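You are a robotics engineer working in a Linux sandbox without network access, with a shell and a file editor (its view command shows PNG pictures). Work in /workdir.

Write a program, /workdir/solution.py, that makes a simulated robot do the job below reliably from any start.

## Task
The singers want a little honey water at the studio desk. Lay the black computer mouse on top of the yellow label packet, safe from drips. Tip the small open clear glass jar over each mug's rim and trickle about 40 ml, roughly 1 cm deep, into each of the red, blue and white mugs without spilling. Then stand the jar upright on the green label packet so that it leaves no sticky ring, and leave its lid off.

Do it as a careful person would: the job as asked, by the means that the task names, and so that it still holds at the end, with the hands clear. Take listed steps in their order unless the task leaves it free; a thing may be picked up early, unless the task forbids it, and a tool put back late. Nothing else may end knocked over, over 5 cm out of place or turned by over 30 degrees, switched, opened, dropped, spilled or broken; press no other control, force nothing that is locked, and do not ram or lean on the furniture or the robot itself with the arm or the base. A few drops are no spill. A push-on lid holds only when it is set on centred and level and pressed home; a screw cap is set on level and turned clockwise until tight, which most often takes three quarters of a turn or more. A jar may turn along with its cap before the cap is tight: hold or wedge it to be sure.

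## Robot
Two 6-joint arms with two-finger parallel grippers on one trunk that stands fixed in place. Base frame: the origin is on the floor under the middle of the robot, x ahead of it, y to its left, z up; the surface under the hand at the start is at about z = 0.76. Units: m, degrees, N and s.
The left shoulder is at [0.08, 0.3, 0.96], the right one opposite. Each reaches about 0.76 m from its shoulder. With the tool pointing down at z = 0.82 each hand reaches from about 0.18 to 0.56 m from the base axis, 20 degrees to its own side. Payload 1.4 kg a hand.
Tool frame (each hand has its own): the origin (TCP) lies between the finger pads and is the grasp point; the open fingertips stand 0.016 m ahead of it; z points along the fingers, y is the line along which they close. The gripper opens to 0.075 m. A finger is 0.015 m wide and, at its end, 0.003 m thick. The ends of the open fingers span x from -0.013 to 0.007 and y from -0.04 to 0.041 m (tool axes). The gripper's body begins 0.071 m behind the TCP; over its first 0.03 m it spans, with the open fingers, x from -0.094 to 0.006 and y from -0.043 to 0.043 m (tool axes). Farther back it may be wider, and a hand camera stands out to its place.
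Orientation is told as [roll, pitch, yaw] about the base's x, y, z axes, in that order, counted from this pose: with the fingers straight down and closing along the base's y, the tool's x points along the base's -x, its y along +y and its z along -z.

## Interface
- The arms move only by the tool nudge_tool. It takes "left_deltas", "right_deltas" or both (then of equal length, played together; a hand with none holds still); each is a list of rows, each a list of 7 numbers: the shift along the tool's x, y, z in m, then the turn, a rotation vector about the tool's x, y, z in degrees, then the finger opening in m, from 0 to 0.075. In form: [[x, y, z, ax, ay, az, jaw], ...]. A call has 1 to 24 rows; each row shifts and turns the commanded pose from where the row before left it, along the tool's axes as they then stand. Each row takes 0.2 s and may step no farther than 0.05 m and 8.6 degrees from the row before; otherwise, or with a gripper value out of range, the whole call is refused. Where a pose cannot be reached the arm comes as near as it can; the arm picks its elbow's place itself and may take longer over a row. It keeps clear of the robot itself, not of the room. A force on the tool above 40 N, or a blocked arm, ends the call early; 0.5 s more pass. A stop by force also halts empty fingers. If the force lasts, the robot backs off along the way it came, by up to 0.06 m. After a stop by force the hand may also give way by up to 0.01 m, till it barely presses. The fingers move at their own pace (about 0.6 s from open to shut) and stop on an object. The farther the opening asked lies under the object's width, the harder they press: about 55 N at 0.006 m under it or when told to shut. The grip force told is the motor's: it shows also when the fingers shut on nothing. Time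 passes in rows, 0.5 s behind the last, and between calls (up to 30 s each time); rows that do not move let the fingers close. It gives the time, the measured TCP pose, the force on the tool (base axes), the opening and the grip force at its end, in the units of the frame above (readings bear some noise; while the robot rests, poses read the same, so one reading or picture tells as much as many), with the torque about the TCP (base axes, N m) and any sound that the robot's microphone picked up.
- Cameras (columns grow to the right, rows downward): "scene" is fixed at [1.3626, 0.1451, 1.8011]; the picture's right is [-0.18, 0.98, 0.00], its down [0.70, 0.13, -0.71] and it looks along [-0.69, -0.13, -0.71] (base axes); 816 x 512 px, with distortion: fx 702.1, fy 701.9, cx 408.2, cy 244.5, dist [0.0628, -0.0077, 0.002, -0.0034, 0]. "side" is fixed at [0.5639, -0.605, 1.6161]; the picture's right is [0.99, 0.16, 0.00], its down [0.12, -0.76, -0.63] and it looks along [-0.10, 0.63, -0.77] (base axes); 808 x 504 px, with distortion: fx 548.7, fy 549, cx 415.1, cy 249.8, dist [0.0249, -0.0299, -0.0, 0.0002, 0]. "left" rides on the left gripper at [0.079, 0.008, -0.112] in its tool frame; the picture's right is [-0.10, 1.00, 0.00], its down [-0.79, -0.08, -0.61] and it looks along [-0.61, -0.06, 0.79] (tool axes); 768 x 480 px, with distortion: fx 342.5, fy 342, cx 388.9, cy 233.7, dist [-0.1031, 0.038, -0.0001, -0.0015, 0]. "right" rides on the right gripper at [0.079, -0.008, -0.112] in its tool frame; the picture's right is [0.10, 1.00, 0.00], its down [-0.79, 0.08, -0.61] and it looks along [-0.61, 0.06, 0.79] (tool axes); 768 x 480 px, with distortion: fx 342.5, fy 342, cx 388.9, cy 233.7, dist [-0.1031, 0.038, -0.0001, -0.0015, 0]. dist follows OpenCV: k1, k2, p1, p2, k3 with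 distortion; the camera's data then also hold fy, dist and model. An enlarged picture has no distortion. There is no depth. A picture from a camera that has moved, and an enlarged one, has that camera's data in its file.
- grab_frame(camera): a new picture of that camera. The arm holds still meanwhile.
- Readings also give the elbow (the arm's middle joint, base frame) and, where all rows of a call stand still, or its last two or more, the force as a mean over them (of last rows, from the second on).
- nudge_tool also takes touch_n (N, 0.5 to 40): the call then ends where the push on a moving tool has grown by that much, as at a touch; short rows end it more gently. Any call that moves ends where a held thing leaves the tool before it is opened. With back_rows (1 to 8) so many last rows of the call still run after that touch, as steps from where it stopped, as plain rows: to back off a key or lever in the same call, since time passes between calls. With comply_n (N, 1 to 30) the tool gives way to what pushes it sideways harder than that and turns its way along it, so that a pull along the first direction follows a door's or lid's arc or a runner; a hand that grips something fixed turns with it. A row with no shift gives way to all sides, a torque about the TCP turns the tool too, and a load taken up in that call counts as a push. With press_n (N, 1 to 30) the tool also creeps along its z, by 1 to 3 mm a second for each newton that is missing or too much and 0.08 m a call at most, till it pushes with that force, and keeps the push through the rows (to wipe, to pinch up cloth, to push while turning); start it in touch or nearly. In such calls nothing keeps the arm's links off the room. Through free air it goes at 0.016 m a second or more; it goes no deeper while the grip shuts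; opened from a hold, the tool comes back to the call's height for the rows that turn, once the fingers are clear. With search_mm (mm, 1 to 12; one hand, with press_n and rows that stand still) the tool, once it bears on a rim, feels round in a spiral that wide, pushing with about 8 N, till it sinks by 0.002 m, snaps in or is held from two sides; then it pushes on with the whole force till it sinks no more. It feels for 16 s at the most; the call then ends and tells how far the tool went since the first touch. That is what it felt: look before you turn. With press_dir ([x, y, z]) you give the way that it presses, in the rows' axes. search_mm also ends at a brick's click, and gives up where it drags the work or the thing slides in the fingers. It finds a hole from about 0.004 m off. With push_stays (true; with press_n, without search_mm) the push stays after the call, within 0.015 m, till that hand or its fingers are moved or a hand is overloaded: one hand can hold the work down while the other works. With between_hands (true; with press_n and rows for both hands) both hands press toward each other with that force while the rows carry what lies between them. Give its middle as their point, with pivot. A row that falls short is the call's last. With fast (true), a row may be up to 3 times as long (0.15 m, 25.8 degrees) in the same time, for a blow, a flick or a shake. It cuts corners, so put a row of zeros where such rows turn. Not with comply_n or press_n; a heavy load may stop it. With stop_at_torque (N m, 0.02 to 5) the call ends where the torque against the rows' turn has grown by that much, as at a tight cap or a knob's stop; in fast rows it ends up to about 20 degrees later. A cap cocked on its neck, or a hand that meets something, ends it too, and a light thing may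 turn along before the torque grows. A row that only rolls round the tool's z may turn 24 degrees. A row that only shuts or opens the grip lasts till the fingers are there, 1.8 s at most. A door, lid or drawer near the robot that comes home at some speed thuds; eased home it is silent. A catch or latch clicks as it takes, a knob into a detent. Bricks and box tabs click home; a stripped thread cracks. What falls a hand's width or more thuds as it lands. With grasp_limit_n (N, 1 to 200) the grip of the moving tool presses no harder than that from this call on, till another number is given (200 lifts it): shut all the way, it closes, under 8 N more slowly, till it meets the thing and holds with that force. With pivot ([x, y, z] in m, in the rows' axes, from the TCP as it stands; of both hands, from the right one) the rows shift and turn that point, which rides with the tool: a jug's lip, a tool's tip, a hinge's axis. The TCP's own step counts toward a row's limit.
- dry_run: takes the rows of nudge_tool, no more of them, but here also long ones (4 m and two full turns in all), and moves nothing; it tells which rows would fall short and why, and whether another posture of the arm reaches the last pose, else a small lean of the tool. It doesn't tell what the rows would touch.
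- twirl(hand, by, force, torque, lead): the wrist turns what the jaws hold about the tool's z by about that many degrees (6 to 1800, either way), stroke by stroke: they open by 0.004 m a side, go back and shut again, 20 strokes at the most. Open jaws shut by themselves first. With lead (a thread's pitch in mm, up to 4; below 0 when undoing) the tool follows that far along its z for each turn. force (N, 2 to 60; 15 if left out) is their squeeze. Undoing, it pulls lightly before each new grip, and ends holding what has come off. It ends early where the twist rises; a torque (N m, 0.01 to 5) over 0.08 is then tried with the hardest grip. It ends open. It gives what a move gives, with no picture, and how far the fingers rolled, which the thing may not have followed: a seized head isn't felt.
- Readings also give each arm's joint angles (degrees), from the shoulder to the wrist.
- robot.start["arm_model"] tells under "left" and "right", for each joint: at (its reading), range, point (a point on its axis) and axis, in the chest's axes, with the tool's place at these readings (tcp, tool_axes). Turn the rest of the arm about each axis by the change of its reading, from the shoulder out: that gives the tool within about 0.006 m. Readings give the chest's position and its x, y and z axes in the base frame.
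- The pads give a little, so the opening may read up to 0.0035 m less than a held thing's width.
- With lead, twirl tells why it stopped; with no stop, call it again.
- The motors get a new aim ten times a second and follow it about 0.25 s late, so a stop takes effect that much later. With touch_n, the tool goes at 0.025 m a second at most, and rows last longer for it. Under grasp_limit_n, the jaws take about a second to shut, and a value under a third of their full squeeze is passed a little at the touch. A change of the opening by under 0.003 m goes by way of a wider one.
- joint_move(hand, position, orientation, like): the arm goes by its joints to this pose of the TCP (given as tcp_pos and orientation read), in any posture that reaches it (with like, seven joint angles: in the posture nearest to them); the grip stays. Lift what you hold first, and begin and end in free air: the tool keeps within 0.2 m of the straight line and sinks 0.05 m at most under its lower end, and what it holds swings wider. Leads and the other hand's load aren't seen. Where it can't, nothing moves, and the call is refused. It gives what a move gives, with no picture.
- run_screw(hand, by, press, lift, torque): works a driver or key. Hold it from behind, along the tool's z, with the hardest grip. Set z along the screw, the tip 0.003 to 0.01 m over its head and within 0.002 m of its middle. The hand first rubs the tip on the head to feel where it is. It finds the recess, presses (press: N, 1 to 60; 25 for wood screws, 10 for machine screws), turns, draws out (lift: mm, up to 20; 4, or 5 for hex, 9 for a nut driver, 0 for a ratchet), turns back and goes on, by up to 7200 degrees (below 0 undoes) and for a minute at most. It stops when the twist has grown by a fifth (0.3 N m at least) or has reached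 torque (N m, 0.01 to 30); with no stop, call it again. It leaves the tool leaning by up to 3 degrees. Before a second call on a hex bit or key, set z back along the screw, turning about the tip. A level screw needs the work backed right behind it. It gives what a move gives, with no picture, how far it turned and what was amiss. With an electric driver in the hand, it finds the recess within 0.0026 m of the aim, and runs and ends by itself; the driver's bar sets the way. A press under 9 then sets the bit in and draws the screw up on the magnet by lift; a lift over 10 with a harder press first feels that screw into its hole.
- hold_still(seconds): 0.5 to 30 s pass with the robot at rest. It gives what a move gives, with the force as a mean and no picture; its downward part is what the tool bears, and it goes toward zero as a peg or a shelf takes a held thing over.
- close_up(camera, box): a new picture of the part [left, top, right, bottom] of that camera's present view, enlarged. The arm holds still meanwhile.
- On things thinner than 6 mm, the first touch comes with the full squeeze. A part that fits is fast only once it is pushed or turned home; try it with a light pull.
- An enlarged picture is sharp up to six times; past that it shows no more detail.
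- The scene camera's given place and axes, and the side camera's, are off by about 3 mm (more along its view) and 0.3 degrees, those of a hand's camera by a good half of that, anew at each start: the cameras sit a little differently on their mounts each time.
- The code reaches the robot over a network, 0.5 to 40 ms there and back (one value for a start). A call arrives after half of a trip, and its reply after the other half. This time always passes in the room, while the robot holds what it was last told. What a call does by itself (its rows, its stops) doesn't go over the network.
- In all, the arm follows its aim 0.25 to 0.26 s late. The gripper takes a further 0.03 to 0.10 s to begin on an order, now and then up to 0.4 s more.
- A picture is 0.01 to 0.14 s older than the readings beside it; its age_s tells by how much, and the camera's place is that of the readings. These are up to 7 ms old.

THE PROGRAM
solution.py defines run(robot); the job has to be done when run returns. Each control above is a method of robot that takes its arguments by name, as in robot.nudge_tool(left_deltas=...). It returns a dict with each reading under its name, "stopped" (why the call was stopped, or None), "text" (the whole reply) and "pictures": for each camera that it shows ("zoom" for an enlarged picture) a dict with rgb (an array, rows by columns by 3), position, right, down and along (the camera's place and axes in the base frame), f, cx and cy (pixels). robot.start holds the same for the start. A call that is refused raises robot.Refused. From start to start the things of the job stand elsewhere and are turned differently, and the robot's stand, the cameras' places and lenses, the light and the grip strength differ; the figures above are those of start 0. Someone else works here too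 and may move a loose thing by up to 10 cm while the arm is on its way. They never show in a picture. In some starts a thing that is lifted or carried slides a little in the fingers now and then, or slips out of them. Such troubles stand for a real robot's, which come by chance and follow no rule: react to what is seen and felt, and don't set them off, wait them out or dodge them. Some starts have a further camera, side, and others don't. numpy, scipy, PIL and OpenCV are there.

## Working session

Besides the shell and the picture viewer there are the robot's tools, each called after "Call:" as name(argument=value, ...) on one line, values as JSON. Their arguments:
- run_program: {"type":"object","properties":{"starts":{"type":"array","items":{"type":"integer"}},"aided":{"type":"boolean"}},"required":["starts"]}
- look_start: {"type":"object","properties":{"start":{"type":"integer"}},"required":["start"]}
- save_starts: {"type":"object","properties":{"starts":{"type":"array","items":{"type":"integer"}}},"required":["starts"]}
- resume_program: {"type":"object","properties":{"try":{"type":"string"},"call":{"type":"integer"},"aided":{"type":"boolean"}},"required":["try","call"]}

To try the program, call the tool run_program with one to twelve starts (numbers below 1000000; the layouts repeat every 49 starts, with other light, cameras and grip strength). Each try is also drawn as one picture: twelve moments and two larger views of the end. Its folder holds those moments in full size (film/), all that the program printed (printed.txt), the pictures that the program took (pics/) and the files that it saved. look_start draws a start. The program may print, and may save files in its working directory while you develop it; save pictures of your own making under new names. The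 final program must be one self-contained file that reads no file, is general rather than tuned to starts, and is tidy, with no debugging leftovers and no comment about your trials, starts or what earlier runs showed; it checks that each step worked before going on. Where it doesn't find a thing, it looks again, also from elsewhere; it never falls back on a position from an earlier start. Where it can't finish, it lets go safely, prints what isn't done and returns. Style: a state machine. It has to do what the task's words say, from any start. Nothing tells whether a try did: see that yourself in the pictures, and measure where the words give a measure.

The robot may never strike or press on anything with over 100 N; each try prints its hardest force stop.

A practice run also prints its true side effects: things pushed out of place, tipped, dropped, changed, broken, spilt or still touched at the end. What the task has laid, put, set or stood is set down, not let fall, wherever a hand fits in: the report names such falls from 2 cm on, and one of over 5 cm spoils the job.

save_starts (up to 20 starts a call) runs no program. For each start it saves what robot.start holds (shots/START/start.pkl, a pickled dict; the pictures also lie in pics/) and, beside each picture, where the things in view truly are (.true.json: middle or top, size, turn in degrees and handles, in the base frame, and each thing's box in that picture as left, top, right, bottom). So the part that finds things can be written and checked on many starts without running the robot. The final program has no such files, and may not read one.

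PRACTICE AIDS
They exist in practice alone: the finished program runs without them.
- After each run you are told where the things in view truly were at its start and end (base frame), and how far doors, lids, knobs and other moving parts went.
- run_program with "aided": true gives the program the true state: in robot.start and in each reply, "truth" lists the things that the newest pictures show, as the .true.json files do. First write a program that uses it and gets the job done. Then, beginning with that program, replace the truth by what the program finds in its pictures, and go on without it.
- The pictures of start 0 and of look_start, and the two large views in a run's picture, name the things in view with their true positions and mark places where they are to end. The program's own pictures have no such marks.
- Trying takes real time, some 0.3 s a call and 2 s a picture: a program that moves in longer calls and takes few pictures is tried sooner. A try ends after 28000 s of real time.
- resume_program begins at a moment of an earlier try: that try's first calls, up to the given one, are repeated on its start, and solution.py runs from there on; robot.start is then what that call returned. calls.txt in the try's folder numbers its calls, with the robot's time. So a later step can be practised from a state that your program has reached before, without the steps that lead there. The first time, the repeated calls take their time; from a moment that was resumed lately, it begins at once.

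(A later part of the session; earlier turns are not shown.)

```bash
cd /workdir && cat src/g_job.py
```

```text
# ----------------------------------------------------------------------------------------------
# Looking
# ----------------------------------------------------------------------------------------------

class Eyes:
    """Takes the pictures that keep the estimate up to date."""

    def __init__(self, robot, world):
        self.robot, self.world = robot, world
        self.clutter = None
        self.vacated = {name: [] for name in SHAPES}  # the places at which a thing turned out not to be

    def view(self, camera):
        return View(camera, self.robot.grab_frame(camera=camera)["pictures"][camera])

    def zoom(self, camera, name):
        """An enlarged view of a thing, or None where it is hidden from the camera."""
        lens = self.world.lenses[camera]
        for sighting in self.world.sightings(lens, [name]):
            margin = 0.035 * sighting.scale
            corners = np.clip([sighting.pixels.min(0) - margin, sighting.pixels.max(0) + margin], 0, lens.size)
            reply = self.robot.close_up(camera=camera, box=corners.astype(int).ravel().tolist())
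            return View(camera, reply["pictures"]["zoom"])
        return None

    def misfit(self, camera, name):
        """How badly an enlarged view shows a thing where it is believed to be (up to 1 will do), or None."""
        view = self.zoom(camera, name)
        support = view and self.world.observe(view, [name]).get(name)
        return None if support is None else (1 - support) / (0.92 - SHAPES[name].least_support)

    def jar_slid(self, hand):
        world = self.world
        afar = next(filter(None, (self.zoom(camera, "jar") for camera in world.fixed)), None)
        slides = [world.follow_slide(view) for view in (afar, self.view(hand)) if view]
        if afar:
            world.observe(afar, ["jar"])
        return any(slides)

    def looks_dry(self, mug):
        """Whether fixed cameras see into a mug, and find no waterline there."""
        world = self.world
        views = [self.zoom(camera, mug) for camera in world.fixed if world.sees_into(camera, mug)]
        views = [view for view in views if view and world.observe(view, [mug]).get(mug, 0) > MUG.least_support]
        return bool(views) and not any(world.shows_waterline(view, mug) for view in views)

    def is_gone(self, name, suspected):
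        """Ask the fixed cameras; where neither can tell, a suspicion stands."""
        for camera in self.world.fixed:
            misfit = self.misfit(camera, name)
            if misfit is not None and misfit < 1:
                return False
            suspected = suspected or misfit is not None
        return suspected

    def review(self, hand, targets=()):
        """Look with a hand's camera, making sure of the targets. Forgets and tells what has left its place."""
        world = self.world
        support = world.observe(self.view(hand), world.standing())
        unsure = [name for name in world.standing()
                  if support.get(name, name not in targets) <= SHAPES[name].least_support]
        gone = [name for name in unsure if self.is_gone(name, name in support)]
        for name in gone:
            self.vacated[name].append(world.pose(name)[:3, 3])
            world.forget(name)
        return gone

    def watch(self, hand, *targets):
        gone = self.review(hand, targets)
        if gone:
            raise Setback("not where it was: " + ", ".join(gone))

    def overview(self):
        """Learn from the fixed cameras how they sit on their mounts, and where the desk is not free."""
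        views = [self.view(camera) for camera in self.world.fixed]
        for view in views:
            self.world.observe(view, self.world.standing())
        self.clutter = self.world.clutter(views)

    def missing(self):
        return [name for name in SHAPES if name not in self.world.anchors]

    def bears_out(self, view, name, effort):
        """Whether a find stands. The less of it is in view, the better that has to fit, and the more
        often its place has turned out empty, the longer the search has to go on elsewhere first."""
        misfit = self.misfit(view.camera, name)
        in_view = sum(sighting.share for sighting in self.world.sightings(view, [name]))
        letdowns = sum(np.linalg.norm(self.world.pose(name)[:3, 3] - place) < 0.012 for place in self.vacated[name])
        return misfit is not None and misfit < in_view and letdowns <= effort

    def search(self, camera, effort):
        """Look for the missing things, and keep those finds that an enlarged picture bears out."""
        view = self.view(camera)
        for name in self.missing():
            for pose in self.world.search(view, name, effort):
                self.world.put(name, pose, 0.015)
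                if self.bears_out(view, name, effort):
                    break
                self.world.forget(name)


# ----------------------------------------------------------------------------------------------
# The job
# ----------------------------------------------------------------------------------------------

class State(Enum):
    RISE = auto()
    SURVEY = auto()
    DECIDE = auto()
    TAKE = auto()
    POUR = auto()
    SET_DOWN = auto()
    RECOVER = auto()
    GIVE_UP = auto()
    END = auto()


class Job:
    """Each state's method does its step and names the next state, or raises a Setback."""

    def __init__(self, robot):
        self.robot = robot
        self.world = World(robot.start)
        self.planner = Planner(self.world)
        self.eyes = Eyes(robot, self.world)
        self.arms = {hand: Arm(robot, self.world, hand) for hand in HANDS}
        self.served = dict.fromkeys(SERVING_ORDER, 0.0)  # ml, by the tilt that the jar has reached
        self.missed = []  # mugs that look dry though the jar has given their portion
        self.name, self.plan = None, Plan(hand=HANDS[0])  # the thing at work, and how it is handled
        self.round = []  # the colours to serve with that grip
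        self.origin = None  # where the thing was taken up
        self.way_back = []  # the poses by which the hand came down

    def run(self):
        steps = {State.RISE: self.rise, State.SURVEY: self.survey, State.DECIDE: self.decide,
                 State.TAKE: self.take, State.POUR: self.pour, State.SET_DOWN: self.set_down,
                 State.RECOVER: self.recover, State.GIVE_UP: self.give_up}
        state, setbacks = State.RISE, 0
        while state is not State.END:
            try:
                state = steps[state]()
            except (Setback, self.robot.Refused) as trouble:
                print(f"{state.name}: {trouble}")
                setbacks += 1
                state = (State.RECOVER if setbacks <= MOST_SETBACKS else
                         State.GIVE_UP if setbacks <= MOST_SETBACKS + 2 else State.END)
        print("Not done: " + "; ".join(self.undone()) if self.undone() else "The job is done.")

    @property
    def hand(self):
        return self.plan.hand

    @property
    def arm(self):
        return self.arms[self.hand]

    @property
    def content(self):
        return JAR.full - sum(self.served.values())

    def unserved(self):
        return [colour for colour in SERVING_ORDER if self.served[colour] < LEAST_PORTION]

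    def undone(self):
        return ([f"the {name} is not on the {GOALS[name]}" for name in GOALS if not self.world.at_goal(name)]
                + [f"the {colour} mug lacks its portion" for colour in self.missed + self.unserved()])

    # The states.

    def rise(self):
        for hand, arm in self.arms.items():
            arm.slide(shift(z=0.07) @ self.world.tool(hand))
        return State.SURVEY

    def survey(self):
        """Check the known things and find the others, from as many lookouts as it takes."""
        for effort, lookout in enumerate(LOOKOUTS):
            for hand in sorted(HANDS, key=lambda hand: hand != self.hand):
                self.arms[hand].travel(self.planner.lookout(hand, *lookout))
                self.eyes.review(hand, GOALS if hand != self.hand else ())
            for camera in [*self.world.fixed, *HANDS]:
                if self.eyes.missing():
                    self.eyes.search(camera, effort)
            if not self.eyes.missing():
                self.eyes.overview()
                if effort:
                    self.park_idle_arm()
                return State.DECIDE
        print("Not found: " + ", ".join(self.eyes.missing()))
        return State.GIVE_UP

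    def decide(self):
        world = self.world
        if world.held(self.hand):
            return State.POUR if set(self.round) & set(self.unserved()) else State.SET_DOWN
        if not world.at_goal("mouse"):
            name, plan = "mouse", self.planner.plan_mouse(self.eyes.clutter)
        elif self.unserved() or not world.at_goal("jar"):
            name, plan = "jar", self.planner.plan_jar([world.mug(colour) for colour in self.unserved()], self.content)
        else:
            return State.END
        if not np.isfinite(plan.cost):
            raise Setback(f"no way to handle the {name}")
        self.name, self.plan, self.round = name, plan, self.unserved()[:plan.count]
        return State.TAKE

    def take(self):
        world, hand, name, arm, shape = self.world, self.hand, self.name, self.arm, SHAPES[self.name]

        def grasp(back=0.0, height=shape.touch):
            return shift(z=height) @ world.pose(name) @ self.plan.grip @ shift(z=-back)

        self.park_idle_arm()
        arm.travel(self.planner.lookout_for(hand, name))
        self.eyes.watch(hand, name)
        world.observe_fingers(self.eyes.view(hand))
        arm.travel(self.planner.raised(hand, grasp(BACK)))
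        self.eyes.watch(hand, name)
        self.approach(lambda: grasp(BACK), 0.05, name)
        self.approach(grasp, 0.025, name)
        if shape.touch:
            arm.slide(grasp(height=-shape.touch), 0.003)

        self.origin, deviation = world.pose(name), to_step(inverse(world.tool(hand)) @ grasp(height=0))
        world.forget(name)
        arm.jaw = 0.0
        arm.stay()
        if not -0.007 < world.openings[hand] - shape.width < 0.003:
            raise Setback(f"the fingers missed the {name}")
        world.attach(name, hand, from_step(IN_GRIP * deviation) @ inverse(self.plan.grip))
        self.way_back = []
        arm.stay(shape.weight + (name == "jar") * NEWTON_PER_ML * self.content)
        self.lift()
        self.check_hold()
        return State.DECIDE

    def pour(self):
        world, hand, arm, content = self.world, self.hand, self.arm, self.content
        colour = self.unserved()[0]
        mug = world.mug(colour)
        way = self.planner.pouring(hand, mug, world.grip("jar"), content)[1]

        def poses(tilts):
            return self.planner.pour_poses(hand, mug, world.grip("jar"), way, np.atleast_1d(tilts))[0]

        def grip_serves():
            grip = world.grip("jar")
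            return grip[2, 3] < JAR.highest_grip and np.isfinite(self.planner.pour_costs(hand, mug, grip, content, way))

        if not grip_serves():
            self.round, self.plan = [], self.plan._replace(to_packet=False)
            raise Setback("the jar has to be gripped anew")
        arm.travel(poses(0)[0])
        self.eyes.watch(hand, mug)
        if self.check_hold():
            return State.POUR
        poise = JAR.brim_tilt(content) - POISE
        peak = JAR.brim_tilt(content - PORTION + self.served[colour]) + OVERSHOOT
        for tilts in np.split(np.linspace(0, poise, 17)[1:], 2):
            self.way_back.append(world.tool(hand))
            arm.follow(poses(tilts))
            self.eyes.watch(hand, mug)
        if self.check_hold() and not grip_serves():
            raise Setback("the jar slid in the fingers")
        self.approach(lambda: poses(poise)[0], 0.025, mug, slack=2.5)

        tipping, righting = poses(poise + np.array(TIPPING) * (peak - poise)), poses(peak - RIGHTING)
        self.served[colour] = PORTION
        arm.follow(tipping, JAR.weight + NEWTON_PER_ML * self.content)
        self.served[colour] += self.content - JAR.capacity(lean_of(world.pose("jar")) - OVERSHOOT)
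        arm.follow(righting)
        arm.follow(poses(np.linspace(peak - RIGHTING[-1], 0, 10)[1:]))
        self.way_back = []
        self.check_hold()
        if colour not in self.unserved() and self.eyes.looks_dry(mug):
            self.missed.append(colour)
            raise Setback(f"no honey water shows in the {colour} mug")
        return State.DECIDE

    def set_down(self):
        """Put the thing on its packet, or else back where it stood, to be gripped anew."""
        world, name = self.world, self.name
        if self.plan.to_packet:
            if not np.isfinite(self.planner.setting(self.hand, name, world.grip(name))[0]):
                self.plan = self.plan._replace(to_packet=False)
                raise Setback(f"this grip doesn't bring the {name} to the {GOALS[name]}")
            self.leave(lambda: world.goal(name), GOALS[name])
            if not world.at_goal(name):
                raise Setback(f"the {name} didn't come to rest on the {GOALS[name]}")
        else:
            self.leave(lambda: self.origin)
        return State.SURVEY

    def recover(self):
        self.back_off()
        return State.DECIDE if self.world.held(self.hand) and not self.eyes.missing() else State.SURVEY

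    def give_up(self):
        self.back_off()
        if self.world.held(self.hand):
            self.leave(lambda: self.origin)
        return State.END

    # Moves that several states share.

    def park_idle_arm(self):
        idle = HANDS[self.hand == "left"]
        self.arms[idle].travel(self.planner.lookout(idle, PARKED))

    def approach(self, goal, stride, *targets, slack=1.0):
        """Go to a pose that rests on what is seen, with a look after each stride."""
        world, hand = self.world, self.hand

        def miss():
            return np.max(np.abs(to_step(inverse(world.tool(hand)) @ goal())) / NEAR_ENOUGH)

        strides = int(np.ceil(apart(world.tool(hand), goal(), stride, 30 * DEG)))
        for left in [*range(strides, 0, -1), 1, 1]:
            if miss() > slack:
                self.way_back.append(world.tool(hand))
                self.arm.slide(between(world.tool(hand), goal(), left)[0])
                self.eyes.watch(hand, *targets)
        if miss() > slack + 2:
            raise Setback("the hand didn't get to its place")

    def lift(self):
        world, name = self.world, self.world.held(self.hand)
        self.arm.slide(self.planner.raised(self.hand, world.tool(self.hand), name, name and world.grip(name)), 0.008)

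    def check_hold(self):
        """Make sure that the thing is still in the hand. Tells whether it has slid there."""
        world, hand, grip = self.world, self.hand, self.world.grip(self.name)
        if world.openings[hand] < LEAST_HOLD:
            raise Setback(f"the {self.name} has left the fingers")
        if self.name != "jar":
            return False
        by_neck = world.openings[hand] < JAR.width - 0.01 and grip[2, 3] < JAR.neck - 0.012
        if by_neck:
            world.attach("jar", hand, inverse(shift(z=JAR.neck - grip[2, 3]) @ grip))
        return self.eyes.jar_slid(hand) or by_neck

    def leave(self, place, *targets):
        """Set the held thing down at a place, let go of it and draw the hand away."""
        world, hand, name, arm = self.world, self.hand, self.name, self.arm
        cost, spot = self.planner.setting(hand, name, world.grip(name), place())
        if not np.isfinite(cost):
            raise Setback(f"no way to set the {name} down")

        def above(height):
            return shift(z=height) @ place() @ spot @ world.grip(name)

        arm.travel(self.planner.raised(hand, above(0), name, world.grip(name)))
        self.eyes.watch(hand, *targets)
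        self.check_hold()
        self.approach(lambda: above(0.014), 0.05, *targets)
        self.check_hold()
        arm.slide(above(-0.002), 0.003)
        arm.follow([above(-0.003)] * 3, 0.0)
        pose = world.pose(name)
        pose[2, 3] = place()[2, 3]
        world.put(name, pose, 0.004)
        self.way_back = [world.tool(hand) @ shift(z=-BACK)]
        self.back_off()
        self.eyes.watch(hand, name)

    def back_off(self):
        """Open a hand that holds nothing, go back the way it came, and up to the height of travel."""
        world, hand, arm = self.world, self.hand, self.arm
        if world.held(hand) and world.openings[hand] < LEAST_HOLD:
            world.forget(world.held(hand))
        if not world.held(hand) and arm.jaw < OPEN:
            arm.jaw = OPEN
            arm.stay(0.0)
        while self.way_back:
            arm.slide(self.way_back.pop(), 0.008)
        self.lift()


def run(robot):
    Job(robot).run()
```

View /workdir/out/m1.png

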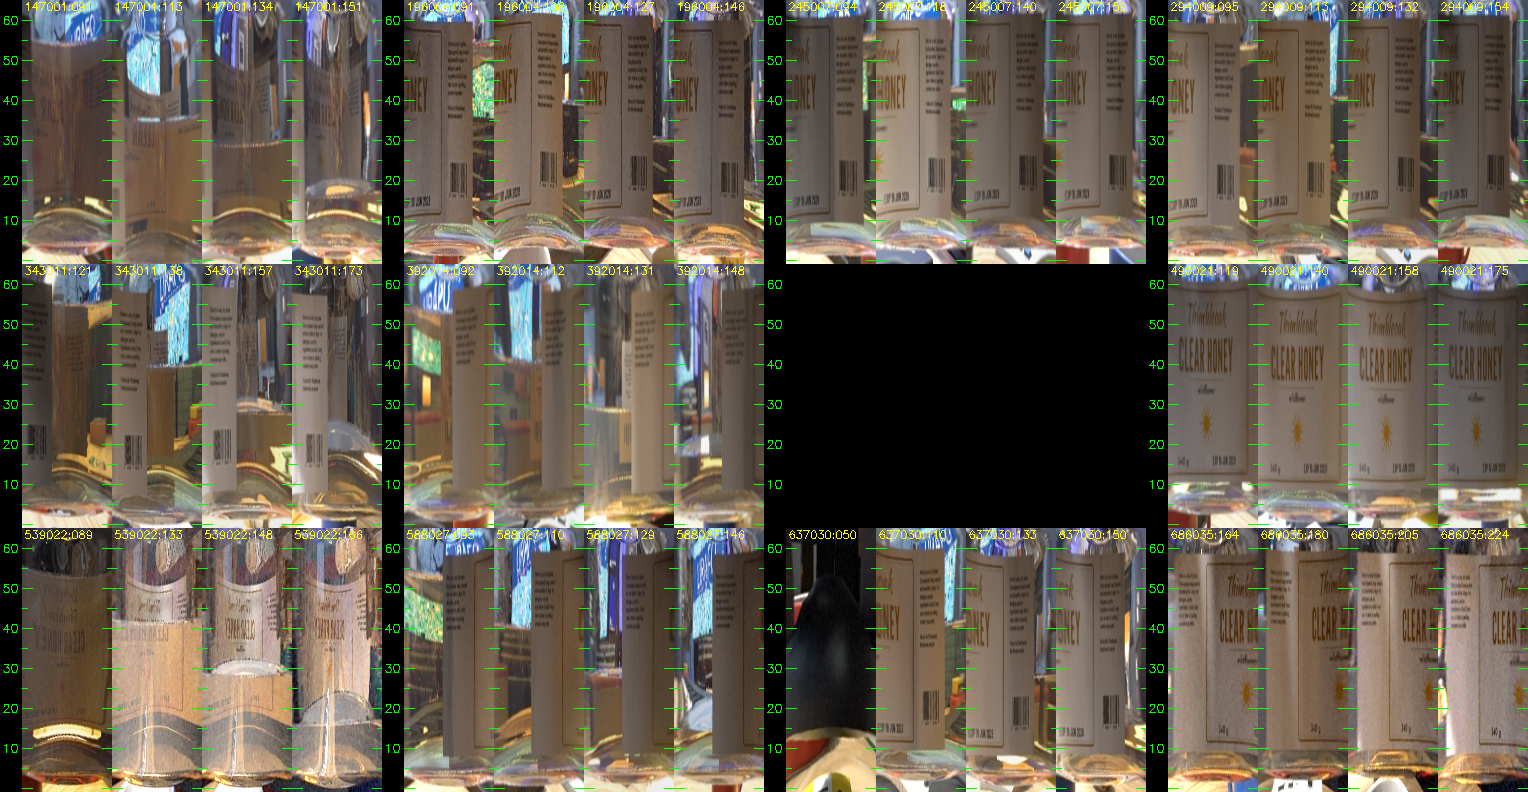

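View /workdir/runs/034_start539022/film.png

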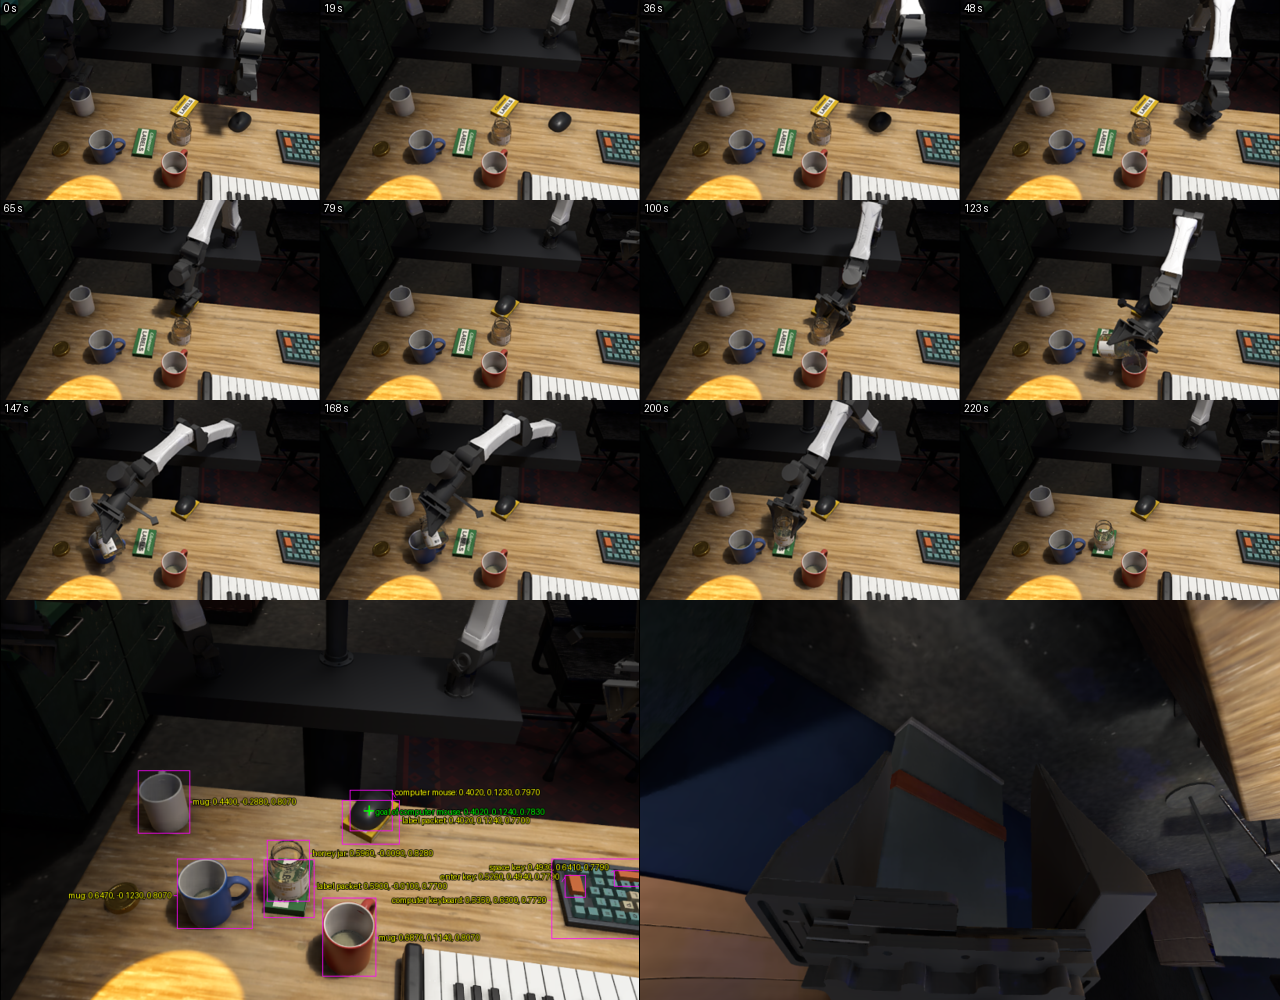

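```bash
cd /workdir && wc -l runs/034_start539022/calls.txt; cut -c1-110 runs/034_start539022/calls.txt | sed -n 60,175p; cat src/e_arm.py
```

```text
169 runs/034_start539022/calls.txt
60 92.0 s grab_frame
61 94.3 s nudge_tool
62 94.3 s grab_frame
63 96.8 s nudge_tool
64 96.9 s grab_frame
65 99.2 s nudge_tool
66 99.2 s grab_frame
67 99.8 s close_up
68 101.4 s nudge_tool
69 101.4 s grab_frame
70 103.6 s nudge_tool
71 104.9 s nudge_tool
72 108.8 s nudge_tool
73 108.9 s close_up
74 108.9 s grab_frame
75 112.8 s nudge_tool
76 112.8 s grab_frame
77 113.1 s close_up
78 113.2 s grab_frame
79 116.8 s nudge_tool
80 116.8 s grab_frame
81 119.4 s nudge_tool
82 119.4 s grab_frame
83 119.7 s close_up
84 119.8 s grab_frame
85 122.9 s nudge_tool
86 124.8 s nudge_tool
87 127.4 s nudge_tool
88 127.4 s close_up
89 127.4 s grab_frame
90 128.7 s close_up
91 132.4 s nudge_tool
92 132.4 s grab_frame
93 132.9 s close_up
94 133.0 s grab_frame
95 135.5 s nudge_tool
96 135.6 s grab_frame
97 136.1 s close_up
98 136.1 s grab_frame
99 139.7 s nudge_tool
100 139.7 s grab_frame
101 142.5 s nudge_tool
102 142.5 s grab_frame
103 142.9 s close_up
104 142.9 s grab_frame
105 145.8 s nudge_tool
106 147.1 s nudge_tool
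107 149.1 s nudge_tool
108 151.0 s nudge_tool
109 152.3 s nudge_tool
110 153.7 s nudge_tool
111 153.7 s grab_frame
112 154.4 s close_up
113 154.4 s grab_frame
114 158.0 s nudge_tool
115 158.0 s grab_frame
116 160.9 s nudge_tool
117 160.9 s grab_frame
118 161.2 s close_up
119 161.2 s grab_frame
120 163.7 s nudge_tool
121 163.7 s grab_frame
122 166.0 s nudge_tool
123 167.9 s nudge_tool
124 170.4 s nudge_tool
125 170.5 s close_up
126 170.5 s grab_frame
127 171.7 s close_up
128 174.9 s nudge_tool
129 174.9 s grab_frame
130 175.3 s close_up
131 175.3 s grab_frame
132 178.7 s nudge_tool
133 178.7 s grab_frame
134 181.2 s nudge_tool
135 181.3 s grab_frame
136 181.6 s close_up
137 181.6 s grab_frame
138 184.8 s nudge_tool
139 186.8 s nudge_tool
140 189.3 s nudge_tool
141 189.3 s close_up
142 189.3 s grab_frame
143 194.5 s nudge_tool
144 194.5 s grab_frame
145 195.0 s close_up
146 195.1 s close_up
147 195.1 s grab_frame
148 197.7 s nudge_tool
149 197.7 s grab_frame
150 198.1 s close_up
151 199.8 s nudge_tool
152 199.8 s grab_frame
153 200.3 s close_up
154 200.4 s grab_frame
155 203.4 s nudge_tool
156 204.7 s nudge_tool
157 206.3 s nudge_tool
158 208.2 s nudge_tool
159 210.7 s nudge_tool
160 210.7 s grab_frame
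161 216.6 s nudge_tool
162 217.9 s nudge_tool
163 217.9 s grab_frame
164 219.3 s nudge_tool
165 219.3 s grab_frame
166 219.4 s close_up
167 219.5 s close_up
168 219.6 s grab_frame
169 219.7 s grab_frame

# ----------------------------------------------------------------------------------------------
# Moving an arm
# ----------------------------------------------------------------------------------------------

class Setback(Exception):
    """A step didn't work."""


class Arm:
    """Takes the true tool along given poses, making up for joint errors, sag and friction."""

    def __init__(self, robot, world, hand):
        self.robot, self.world, self.hand = robot, world, hand
        self.chain = world.chains[hand]
        self.command, self.doubt = world.joints[hand].copy(), 0.5  # the joints' aim, which the robot doesn't tell
        self.jaw = OPEN

    def sag(self, joints):
        return self.world.torques(self.hand, joints) / STIFFNESS

    def friction(self, joints):
        return FRICTION + LOAD_FRICTION * np.abs(self.world.torques(self.hand, joints))

    def lead(self):
        """How far the command is ahead of each joint, apart from the sag."""
        joints = self.world.joints[self.hand]
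        return self.command + self.sag(joints) - joints

    def reckon(self, sense):
        """Correct the notion of the command by how far the joints trail it after a move in this sense."""
        lead = told = self.lead()
        friction = self.friction(self.command)
        lead = lead - BEND * (lead[2] - np.clip(lead[2], -2.2 * friction[2], 2.2 * friction[2]))
        lead = lead + self.doubt * np.abs(sense) * (1.12 * sense * friction - lead)
        self.command = self.command + np.clip(lead, -3 * friction, 3 * friction) - told
        self.doubt = max(0.2, 0.7 * self.doubt)

    def follow(self, poses, weight=None):
        """Play one row for each pose, while the weight borne changes to the given one."""
        world, hand = self.world, self.hand
        begin = reached = world.joints[hand]
        lead, sense = self.lead(), np.zeros(6)
        aims = [self.chain.tool(self.command)]
        weights = np.linspace(world.weights[hand], world.weights[hand] if weight is None else weight, len(poses) + 1)
        for joints, borne in zip(self.chain.solve(np.array(poses))[0], weights[1:]):
            world.weights[hand] = borne
            goal = joints - world.joint_errors(hand, joints)
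            moving = np.abs(goal - reached) > 0.08 * DEG
            sense, reached = np.where(moving, np.sign(goal - reached), sense), np.where(moving, goal, reached)
            lead = lead + sense * np.clip(self.friction(goal) - sense * lead, 0, 1.5 * FRICTION)
            aim = self.chain.confine(goal + lead - self.sag(goal))
            pose = self.chain.tool(aim)
            aims.extend(between(aims[-1], pose, apart(aims[-1], pose, 0.049, 8.5 * DEG)))
        rows = [[*(to_step(inverse(a) @ b) / np.repeat([1, DEG], 3)).tolist(), self.jaw]
                for a, b in zip(aims, aims[1:] + aims[-1:])]
        for first in range(0, len(rows), 24):
            reply = self.robot.nudge_tool(**{hand + "_deltas": rows[first:first + 24]})
            world.take_readings(reply)
            if reply["stopped"]:
                world.weights[hand] *= world.openings[hand] > LEAST_HOLD
                self.command, self.doubt = world.joints[hand] - self.sag(world.joints[hand]), 1.0
                raise Setback(reply["stopped"])
        self.command = aim
        self.reckon(sense * (np.abs(world.joints[hand] - begin) > 0.15 * DEG))

    def slide(self, goal, pace=0.012):
        """Go straight, by so many metres a row."""
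        tool = self.world.tool(self.hand)
        self.follow(between(tool, goal, max(3, apart(tool, goal, pace, 5 * DEG))))

    def travel(self, goal):
        tool = self.world.tool(self.hand)
        way = np.array([tool, *self.chain.sweep(tool, goal, apart(tool, goal, 0.025, 6 * DEG))])
        self.follow([*way[1:-1], *between(way[-2], goal, 3)])

    def stay(self, weight=None):
        """Hold the pose while the fingers move, or a load is taken up or given over."""
        self.follow([self.world.tool(self.hand)] * 3, weight)
```

```bash
cd /workdir && ls dev; head -3 dev/v1[0-9].py dev/v2*.py | cut -c1-200; ls runs/034_start539022/pics | grep png | sed -n 110,145p | tr '\n' ' '; ls runs/034_start147001/pics | grep png | sed -n 88,160p | tr '\n' ' '
```

```text
base.py
col.py
e1.py
e10.py
e11.py
e12.py
e2.py
e3.py
e4.py
e5.py
e6.py
e7.py
e8.py
e9.py
ed.py
final.sh
flow.py
j1.py
j9.py
last_solution.py
lib.py
mk.sh
montage.py
p.sh
proj.py
rec.py
shape.py
shape2.py
shape3.py
shape4.py
t1.py
t10.py
t11.py
t12.py
t13.py
t14.py
t15.py
t16.py
t17.py
t18.py
t19.py
t2.py
t20.py
t21.py
t22.py
t23.py
t24.py
t25.py
t26.py
t27.py
t28.py
t29.py
t3.py
t30.py
t31.py
t32.py
t33.py
t34.py
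t35.py
t36.py
t37.py
t4.py
t40.py
t41.py
t42.py
t43.py
t44.py
t45.py
t46.py
t5.py
t5b.py
t6.py
t7.py
t8.py
t9.py
tab.py
tab2.py
tr.py
util.py
v1.py
v10.py
v11.py
v12.py
v13.py
v17.py
v18.py
v19.py
v2.py
v20.py
v3.py
v4.py
v5.py
v6.py
v7.py
v8.py
v9.py
==> dev/v10.py <==
from lib import *
ims=[];lb=[]
for run,idx in (('009_start196',None),('010_start49',None)):

==> dev/v11.py <==
from lib import *
run=sys.argv[1]; L=load(run); idx=list(map(int,sys.argv[2:]))
ims=[]

==> dev/v12.py <==
from lib import *
run=sys.argv[1]; L=load(run); ims=[]; idx=list(map(int,sys.argv[2:]))
for i in idx:

==> dev/v13.py <==
from lib import *
def unroll(v,T,r=.0335,half=1.15,W=110):
    near=bearing(inverse(T)[:3,3]); z,a=np.meshgrid(np.arange(.065,-.001,-.00025),near+np.linspace(-half,half,W),indexing='ij')

==> dev/v17.py <==
from lib import *
run=sys.argv[1]; name=sys.argv[2]; L=load(run); ims=[]; idx=list(map(int,sys.argv[3:]))
for i in idx:

==> dev/v18.py <==
from lib import *
rows=[]
for run in sys.argv[1:]:

==> dev/v19.py <==
from lib import *
def wall(v,T,r=.0358,half=.7,W=64):
    far=bearing(inverse(T)[:3,3])+np.pi; z,a=np.meshgrid(np.arange(.030,-.004,-.0002),far+np.linspace(-half,half,W),indexing='ij')

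==> dev/v2.py <==
import sys; sys.path.insert(0,'dev')
from util import *; from montage import montage; from base import *
ims=[]

==> dev/v20.py <==
# amounts in runs without a log: jar level before/after each pour (hand camera)
from lib import *
from v13 import unroll
177_zoom.png 178_zoom.png 179_scene.png 180_side.png 
```

```bash
cd /workdir && cat dev/v19.py dev/montage.py; ls runs/034_start539022/pics | grep png | tr '\n' ' '; echo; ls runs/034_start147001/pics | grep png | tr '\n' ' '; grep -n "def shows_waterline" -A22 src/d_world.py
```

```text
from lib import *
def wall(v,T,r=.0358,half=.7,W=64):
    far=bearing(inverse(T)[:3,3])+np.pi; z,a=np.meshgrid(np.arange(.030,-.004,-.0002),far+np.linspace(-half,half,W),indexing='ij')
    im=sample(v.rgb,v.project(carry(T,np.stack([r*np.cos(a),r*np.sin(a),z],-1).reshape(-1,3))).reshape(*z.shape,2))
    im=np.clip(128+(im/np.median(im[:30],(0,1))-1)*300,0,255).astype(np.uint8)[...,::-1].copy()
    for k in range(0,30,5):
        y=int((30-k)*5); cv2.line(im,(0,y),(4 if k%10 else 9,y),(0,255,0))
    return im
tiles=[]
for run in sys.argv[1:]:
    L=load(run); got={}
    for i,(f,k,r) in enumerate(L):
        if 'mug' in r:
            w=world_at(L,i); v=View(k['camera'],pic(L,i)); m=w.mug(r['mug'][1]); w.observe(v,[m])
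            T=inverse(w.eye(v.camera))@w.pose(m); e=inverse(T)[:3,3]
            if (e[2]-.095)/np.hypot(*e[:2])*.07>.088: got[k['camera'],r['mug'][1],r['mug'][0]]=wall(v,T)
    for (c,col,t) in got:
        if t=='after' and (c,col,'before') in got:
            im=np.hstack([got[c,col,'before'],got[c,col,t],np.zeros((170,10,3),np.uint8)]); cv2.putText(im,run[9:]+col,(12,12),0,.45,(0,255,255)); tiles.append(im)
while len(tiles)%8: tiles.append(tiles[0]*0)
cv2.imwrite('/workdir/out/m1.png',cv2.resize(np.vstack([np.hstack(tiles[k:k+8]) for k in range(0,len(tiles),8)]),None,fx=1.5,fy=1.5))
import sys,cv2,numpy as np
def montage(files,out,cols=3,w=640,labels=None):
    ims=[]
    for i,f in enumerate(files):
        im=cv2.imread(f) if isinstance(f,str) else f
        if im is None: im=np.zeros((400,640,3),np.uint8)
        h=int(round(w*0.625))
        s=min(w/im.shape[1],h/im.shape[0])
        r=cv2.resize(im,None,fx=s,fy=s,interpolation=cv2.INTER_AREA if s<1 else cv2.INTER_CUBIC)[:h,:w]
        c=np.zeros((h,w,3),np.uint8); c[:r.shape[0],:r.shape[1]]=r
        t=labels[i] if labels else (f[-30:] if isinstance(f,str) else str(i))
        cv2.putText(c,str(t),(4,16),0,0.5,(0,255,255),1)
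        ims.append(c)
    while len(ims)%cols: ims.append(np.zeros_like(ims[0]))
    cv2.imwrite(out,np.vstack([np.hstack(ims[i:i+cols]) for i in range(0,len(ims),cols)]))
if __name__=='__main__':
    montage(sys.argv[4:],sys.argv[1],int(sys.argv[2]),int(sys.argv[3]))
000_left.png 000_right.png 000_scene.png 000_side.png 005_left.png 007_right.png 008_scene.png 009_zoom.png 010_zoom.png 011_zoom.png 012_zoom.png 013_zoom.png 015_zoom.png 016_zoom.png 017_scene.png 018_side.png 022_left.png 023_left.png 026_left.png 028_left.png 030_left.png 033_left.png 035_left.png 043_left.png 046_left.png 048_left.png 056_left.png 059_left.png 061_right.png 062_zoom.png 063_zoom.png 064_scene.png 065_side.png 069_left.png 070_left.png 072_left.png 075_left.png 077_left.png 079_left.png 080_zoom.png 083_left.png 088_zoom.png 089_left.png 091_left.png 092_zoom.png 093_left.png 096_left.png 098_left.png 099_zoom.png 100_left.png 105_zoom.png 106_left.png 107_zoom.png 110_left.png 111_zoom.png 112_left.png 114_left.png 115_zoom.png 116_left.png 119_left.png 121_left.png 122_zoom.png 123_left.png 131_left.png 132_zoom.png 133_left.png 136_left.png 138_left.png 139_zoom.png 140_left.png 142_left.png 147_zoom.png 148_left.png 149_zoom.png 151_left.png 152_zoom.png 153_left.png 156_left.png 158_left.png 159_zoom.png 160_left.png 165_zoom.png 166_left.png 168_left.png 169_zoom.png 170_zoom.png 171_left.png 173_left.png 174_zoom.png 177_left.png 178_zoom.png 179_left.png 186_left.png 189_left.png 191_right.png 192_zoom.png 193_zoom.png 194_scene.png 195_side.png 
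000_left.png 000_right.png 000_scene.png 000_side.png 005_left.png 007_right.png 008_scene.png 009_zoom.png 010_zoom.png 011_zoom.png 012_zoom.png 013_zoom.png 015_zoom.png 016_zoom.png 017_scene.png 018_side.png 022_left.png 023_left.png 025_left.png 028_left.png 030_left.png 032_left.png 035_left.png 043_left.png 045_left.png 047_left.png 055_left.png 059_left.png 061_right.png 062_zoom.png 063_zoom.png 064_scene.png 065_side.png 070_right.png 071_right.png 073_right.png 076_right.png 078_right.png 080_right.png 083_right.png 085_right.png 090_zoom.png 091_right.png 093_right.png 094_zoom.png 095_right.png 098_right.png 099_zoom.png 100_right.png 102_right.png 105_right.png 106_zoom.png 107_right.png 112_zoom.png 113_right.png 115_right.png 116_zoom.png 117_right.png 120_right.png 121_zoom.png 122_right.png 124_right.png 126_right.png 127_zoom.png 129_right.png 133_zoom.png 134_right.png 137_right.png 138_zoom.png 139_right.png 141_right.png 143_right.png 144_zoom.png 145_right.png 150_zoom.png 151_right.png 154_right.png 155_zoom.png 156_zoom.png 157_right.png 159_right.png 161_right.png 162_zoom.png 163_right.png 170_right.png 174_right.png 176_left.png 177_zoom.png 178_zoom.png 179_scene.png 180_side.png 342:    def shows_waterline(self, view, mug):
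343-        local = inverse(self.eye(view.camera)) @ self.pose(mug)
344-        wall = sample(view.tones(0.7), view.project(carry(local, MUG.far_wall(inverse(local)[:3, 3]))))
345-        steps = np.median(wall[4:] - wall[:-4], axis=1)
346-        return np.linalg.norm(steps - np.median(steps, axis=0), axis=1).max() > 0.06
347-
348-    def follow_slide(self, view):
349-        """Fit the held jar anew, and tell whether it has moved between the pads.
350-
351-        The hand's own camera shows a shift well; a turn shows only from afar."""
352-        belief, hand = self.belief, self.holders["jar"]
353-        before = self.anchors["jar"], belief.mean, belief.cov
354-        now, trials = inverse(self.grip("jar")), []
355-        if view.camera == hand:
356-            guesses, spread = now @ shift(z=-np.arange(0, 0.022, 0.004)), np.repeat([0.004, 0], 3)
357-        else:
358-            guesses, spread = spin(Y, np.arange(-18, 19, 6) * DEG) @ now, np.repeat([0, 5 * DEG], 3)
359-        for guess in guesses:
360-            self.anchors["jar"], belief.mean, belief.cov = guess, *before[1:]
361-            belief.loosen("jar", IN_GRIP * spread, keep=0)
362-            mean, cov = belief.mean, belief.cov
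363-            if view.camera != hand:
364-                self.snap(view, "jar")
```

```bash
cd /workdir && P=runs/034_start539022/pics; Q=runs/034_start147001/pics; python3 dev/montage.py out/m2.png 4 480 $P/122_zoom.png $P/123_left.png $P/140_left.png $P/142_left.png $Q/113_right.png $Q/115_right.png $Q/117_right.png $Q/154_right.png; ls runs/034_start539022/film runs/034_start441017/film; cat runs/034_start686035/printed.txt runs/034_start441017/printed.txt
```

```text
runs/034_start441017/film:
00_0s.png
01_18s.png
02_34s.png
03_51s.png
04_68s.png
05_86s.png
06_110s.png
07_129s.png
08_148s.png
09_167s.png
10_193s.png
11_213s.png

runs/034_start539022/film:
00_0s.png
01_19s.png
02_36s.png
03_48s.png
04_65s.png
05_79s.png
06_100s.png
07_123s.png
08_147s.png
09_168s.png
10_200s.png
11_220s.png
TAKE: stopped in row 10 (left hand): the held thing left the tool; the commanded pose is now the measured one
TAKE: stopped in row 9 (left hand): the held thing left the tool; the commanded pose is now the measured one
The job is done.
TAKE: stopped in row 17 (left hand): the held thing left the tool; the commanded pose is now the measured one
Not found: jar
Not done: the jar is not on the green packet; the red mug lacks its portion; the blue mug lacks its portion; the white mug lacks its portion
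```

View /workdir/out/m2.png

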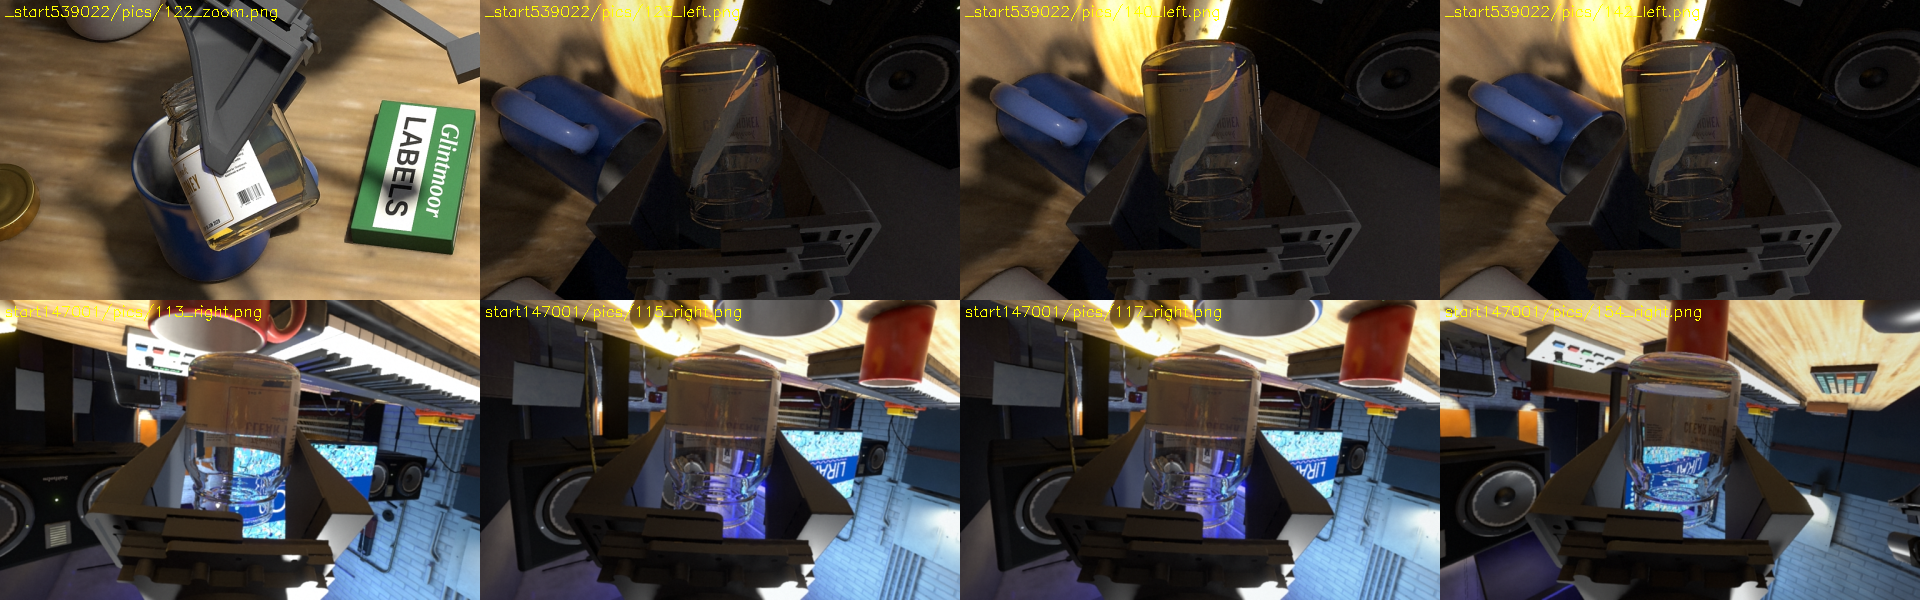

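```bash
cd /workdir && cp solution.py dev/solution_034.py && cat > solution.py <<'EOF'
def run(robot):
    print(robot.start["text"])
    robot.close_up(camera="scene", box=[180,280,360,440])
    robot.grab_frame(camera="side")
    robot.grab_frame(camera="scene")
    robot.grab_frame(camera="left")
EOF
```

```text
(no output)
```

Call:
resume_program(try="034_start539022", call=105)

```text
start 539022: the program ran to its end; ended at 146 s after 4 calls; force stops 0; side effects: honey jar tipped; honey jar is still touched; honey jar does not stay where it was left; picture: runs/035_start539022/film.png
truly, at the start (base frame, m): computer mouse middle [0.444, 0.339, 0.777], turned -128.0 degrees; label packet middle [0.4, 0.121, 0.77], turned 153.0 degrees; honey jar middle [0.548, 0.118, 0.808], turned 59.0 degrees; mug middle [0.687, 0.114, 0.807], turned 153.0 degrees; mug middle [0.647, -0.123, 0.807], turned 104.0 degrees; mug middle [0.44, -0.288, 0.807], turned -159.0 degrees; label packet middle [0.59, -0.01, 0.77], turned 0.0 degrees; enter key middle [0.526, 0.494, 0.779], slid to -0.0 (shut 0.0, open 0.002); lid middle [0.65, -0.3, 0.767], turned -90.0 degrees; keyboard a five key middle [0.754, 0.287, 0.8], turned to -0.0 degrees (shut 0.0, open 2.0); keyboard g five key middle [0.754, 0.312, 0.8], turned to -0.0 degrees (shut 0.0, open 2.0); space key middle [0.493, 0.641, 0.779], slid to -0.0 (shut 0.0, open 0.002); keyboard b five key middle [0.763, 0.26, 0.8], turned to -0.0 degrees (shut 0.0, open 2.0); keyboard f five key middle [0.763, 0.339, 0.8], turned to -0.0 degrees (shut 0.0, open 2.0); keyboard d five key middle [0.754, 0.387, 0.8], turned to -0.0 degrees (shut 0.0, open 2.0); keyboard e five key middle [0.763, 0.36, 0.8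], turned to -0.0 degrees (shut 0.0, open 2.0)
truly, at the end (base frame, m): computer mouse middle [0.402, 0.123, 0.797], turned -116.0 degrees; label packet middle [0.402, 0.124, 0.77], turned 153.0 degrees; honey jar middle [0.676, -0.092, 0.899], turned 39.0 degrees; mug middle [0.687, 0.114, 0.807], turned 153.0 degrees; mug middle [0.647, -0.123, 0.807], turned 104.0 degrees; mug middle [0.44, -0.288, 0.807], turned -159.0 degrees; label packet middle [0.59, -0.01, 0.77], turned 0.0 degrees; lid middle [0.65, -0.3, 0.767], turned -90.0 degrees; gourd shaker middle [0.9, -0.165, 0.795], turned -125.0 degrees; keyboard c six key middle [0.768, 0.237, 0.8], turned to -0.0 degrees (shut 0.0, open 2.0); keyboard b five key middle [0.763, 0.26, 0.8], turned to -0.0 degrees (shut 0.0, open 2.0); transport remote save button middle [1.006, 0.049, 0.788], slid to -0.0 (shut 0.0, open 0.004); transport remote record button middle [1.008, 0.081, 0.788], slid to -0.0 (shut 0.0, open 0.004); keyboard a sharp five key middle [0.794, 0.275, 0.808], turned to -0.0 degrees (shut 0.0, open 2.0); keyboard a five key middle [0.754, 0.287, 0.8], turned to -0.0 degrees (shut 0.0, open 2.0); transport remote play button middle [1.01, 0.113, 0.788], slid to -0.0 (shut 0.0, open 0.004)
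truly, parts that move: enter key slides from 0 (shut) to 2 (open) mm: -0 at the start, -0 to -0 on the way, -0 at the end; keyboard a five key turns from 0 (shut) to 2 (open) degrees: -0 at the start, -0 to -0 on the way, -0 at the end; keyboard g five key turns from 0 (shut) to 2 (open) degrees: -0 at the start, -0 to -0 on the way, -0 at the end; space key slides from 0 (shut) to 2 (open) mm: -0 at the start, -0 to -0 on the way, -0 at the end; keyboard b five key turns from 0 (shut) to 2 (open) degrees: -0 at the start, -0 to -0 on the way, -0 at the end; keyboard f five key turns from 0 (shut) to 2 (open) degrees: -0 at the start, -0 to -0 on the way, -0 at the end; keyboard d five key turns from 0 (shut) to 2 (open) degrees: -0 at the start, -0 to -0 on the way, -0 at the end; keyboard e five key turns from 0 (shut) to 2 (open) degrees: -0 at the start, -0 to -0 on the way, -0 at the end
time: 145.8
left_tcp_pos: [0.6717, -0.0952, 0.9152]
left_orientation: [64.2, -25.1, -106.7]
left_ft_force: [-0.2, -0.9, -1.2]
left_torque: [-0.05, -0.05, 0.01]
left_opening: 0.0673
left_grasp_force: 54.2
left_joint angles: [37.8, 71.0, 0.0, 36.7, 5.9, 98.6, -58.8]
left_elbow: [0.273, 0.1349, 1.046]
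right_tcp_pos: [0.274, -0.5543, 1.0018]
right_orientation: [0.0, -20.3, -49.8]
right_ft_force: [0.2, -0.1, -0.1]
right_torque: [0.0, -0.02, -0.05]
right_opening: 0.075
right_grasp_force: 0.0
right_joint angles: [-49.9, 4.1, 0.0, 95.3, 60.3, 90.0, -0.1]
right_elbow: [0.085, -0.3298, 1.2228]
left joints allow a turn about the tool's z of: [50.0, -180.0]
chest position: [0.0002, 0.0, 0.96]
chest axes: [[1.0, 0.0, 0.0], [0.0, 1.0, 0.0], [0.0, 0.0, 1.0]]
stops so far: 1
stopped in row 4 (left hand): the arm was blocked; the commanded pose is now the measured one
```

```bash
cd /workdir && cp dev/solution_034.py solution.py && md5sum solution.py && ls runs | tail -2
```

```text
ad31201bd88171907a761745d1568c9c  solution.py
034_start686035
035_start539022
```

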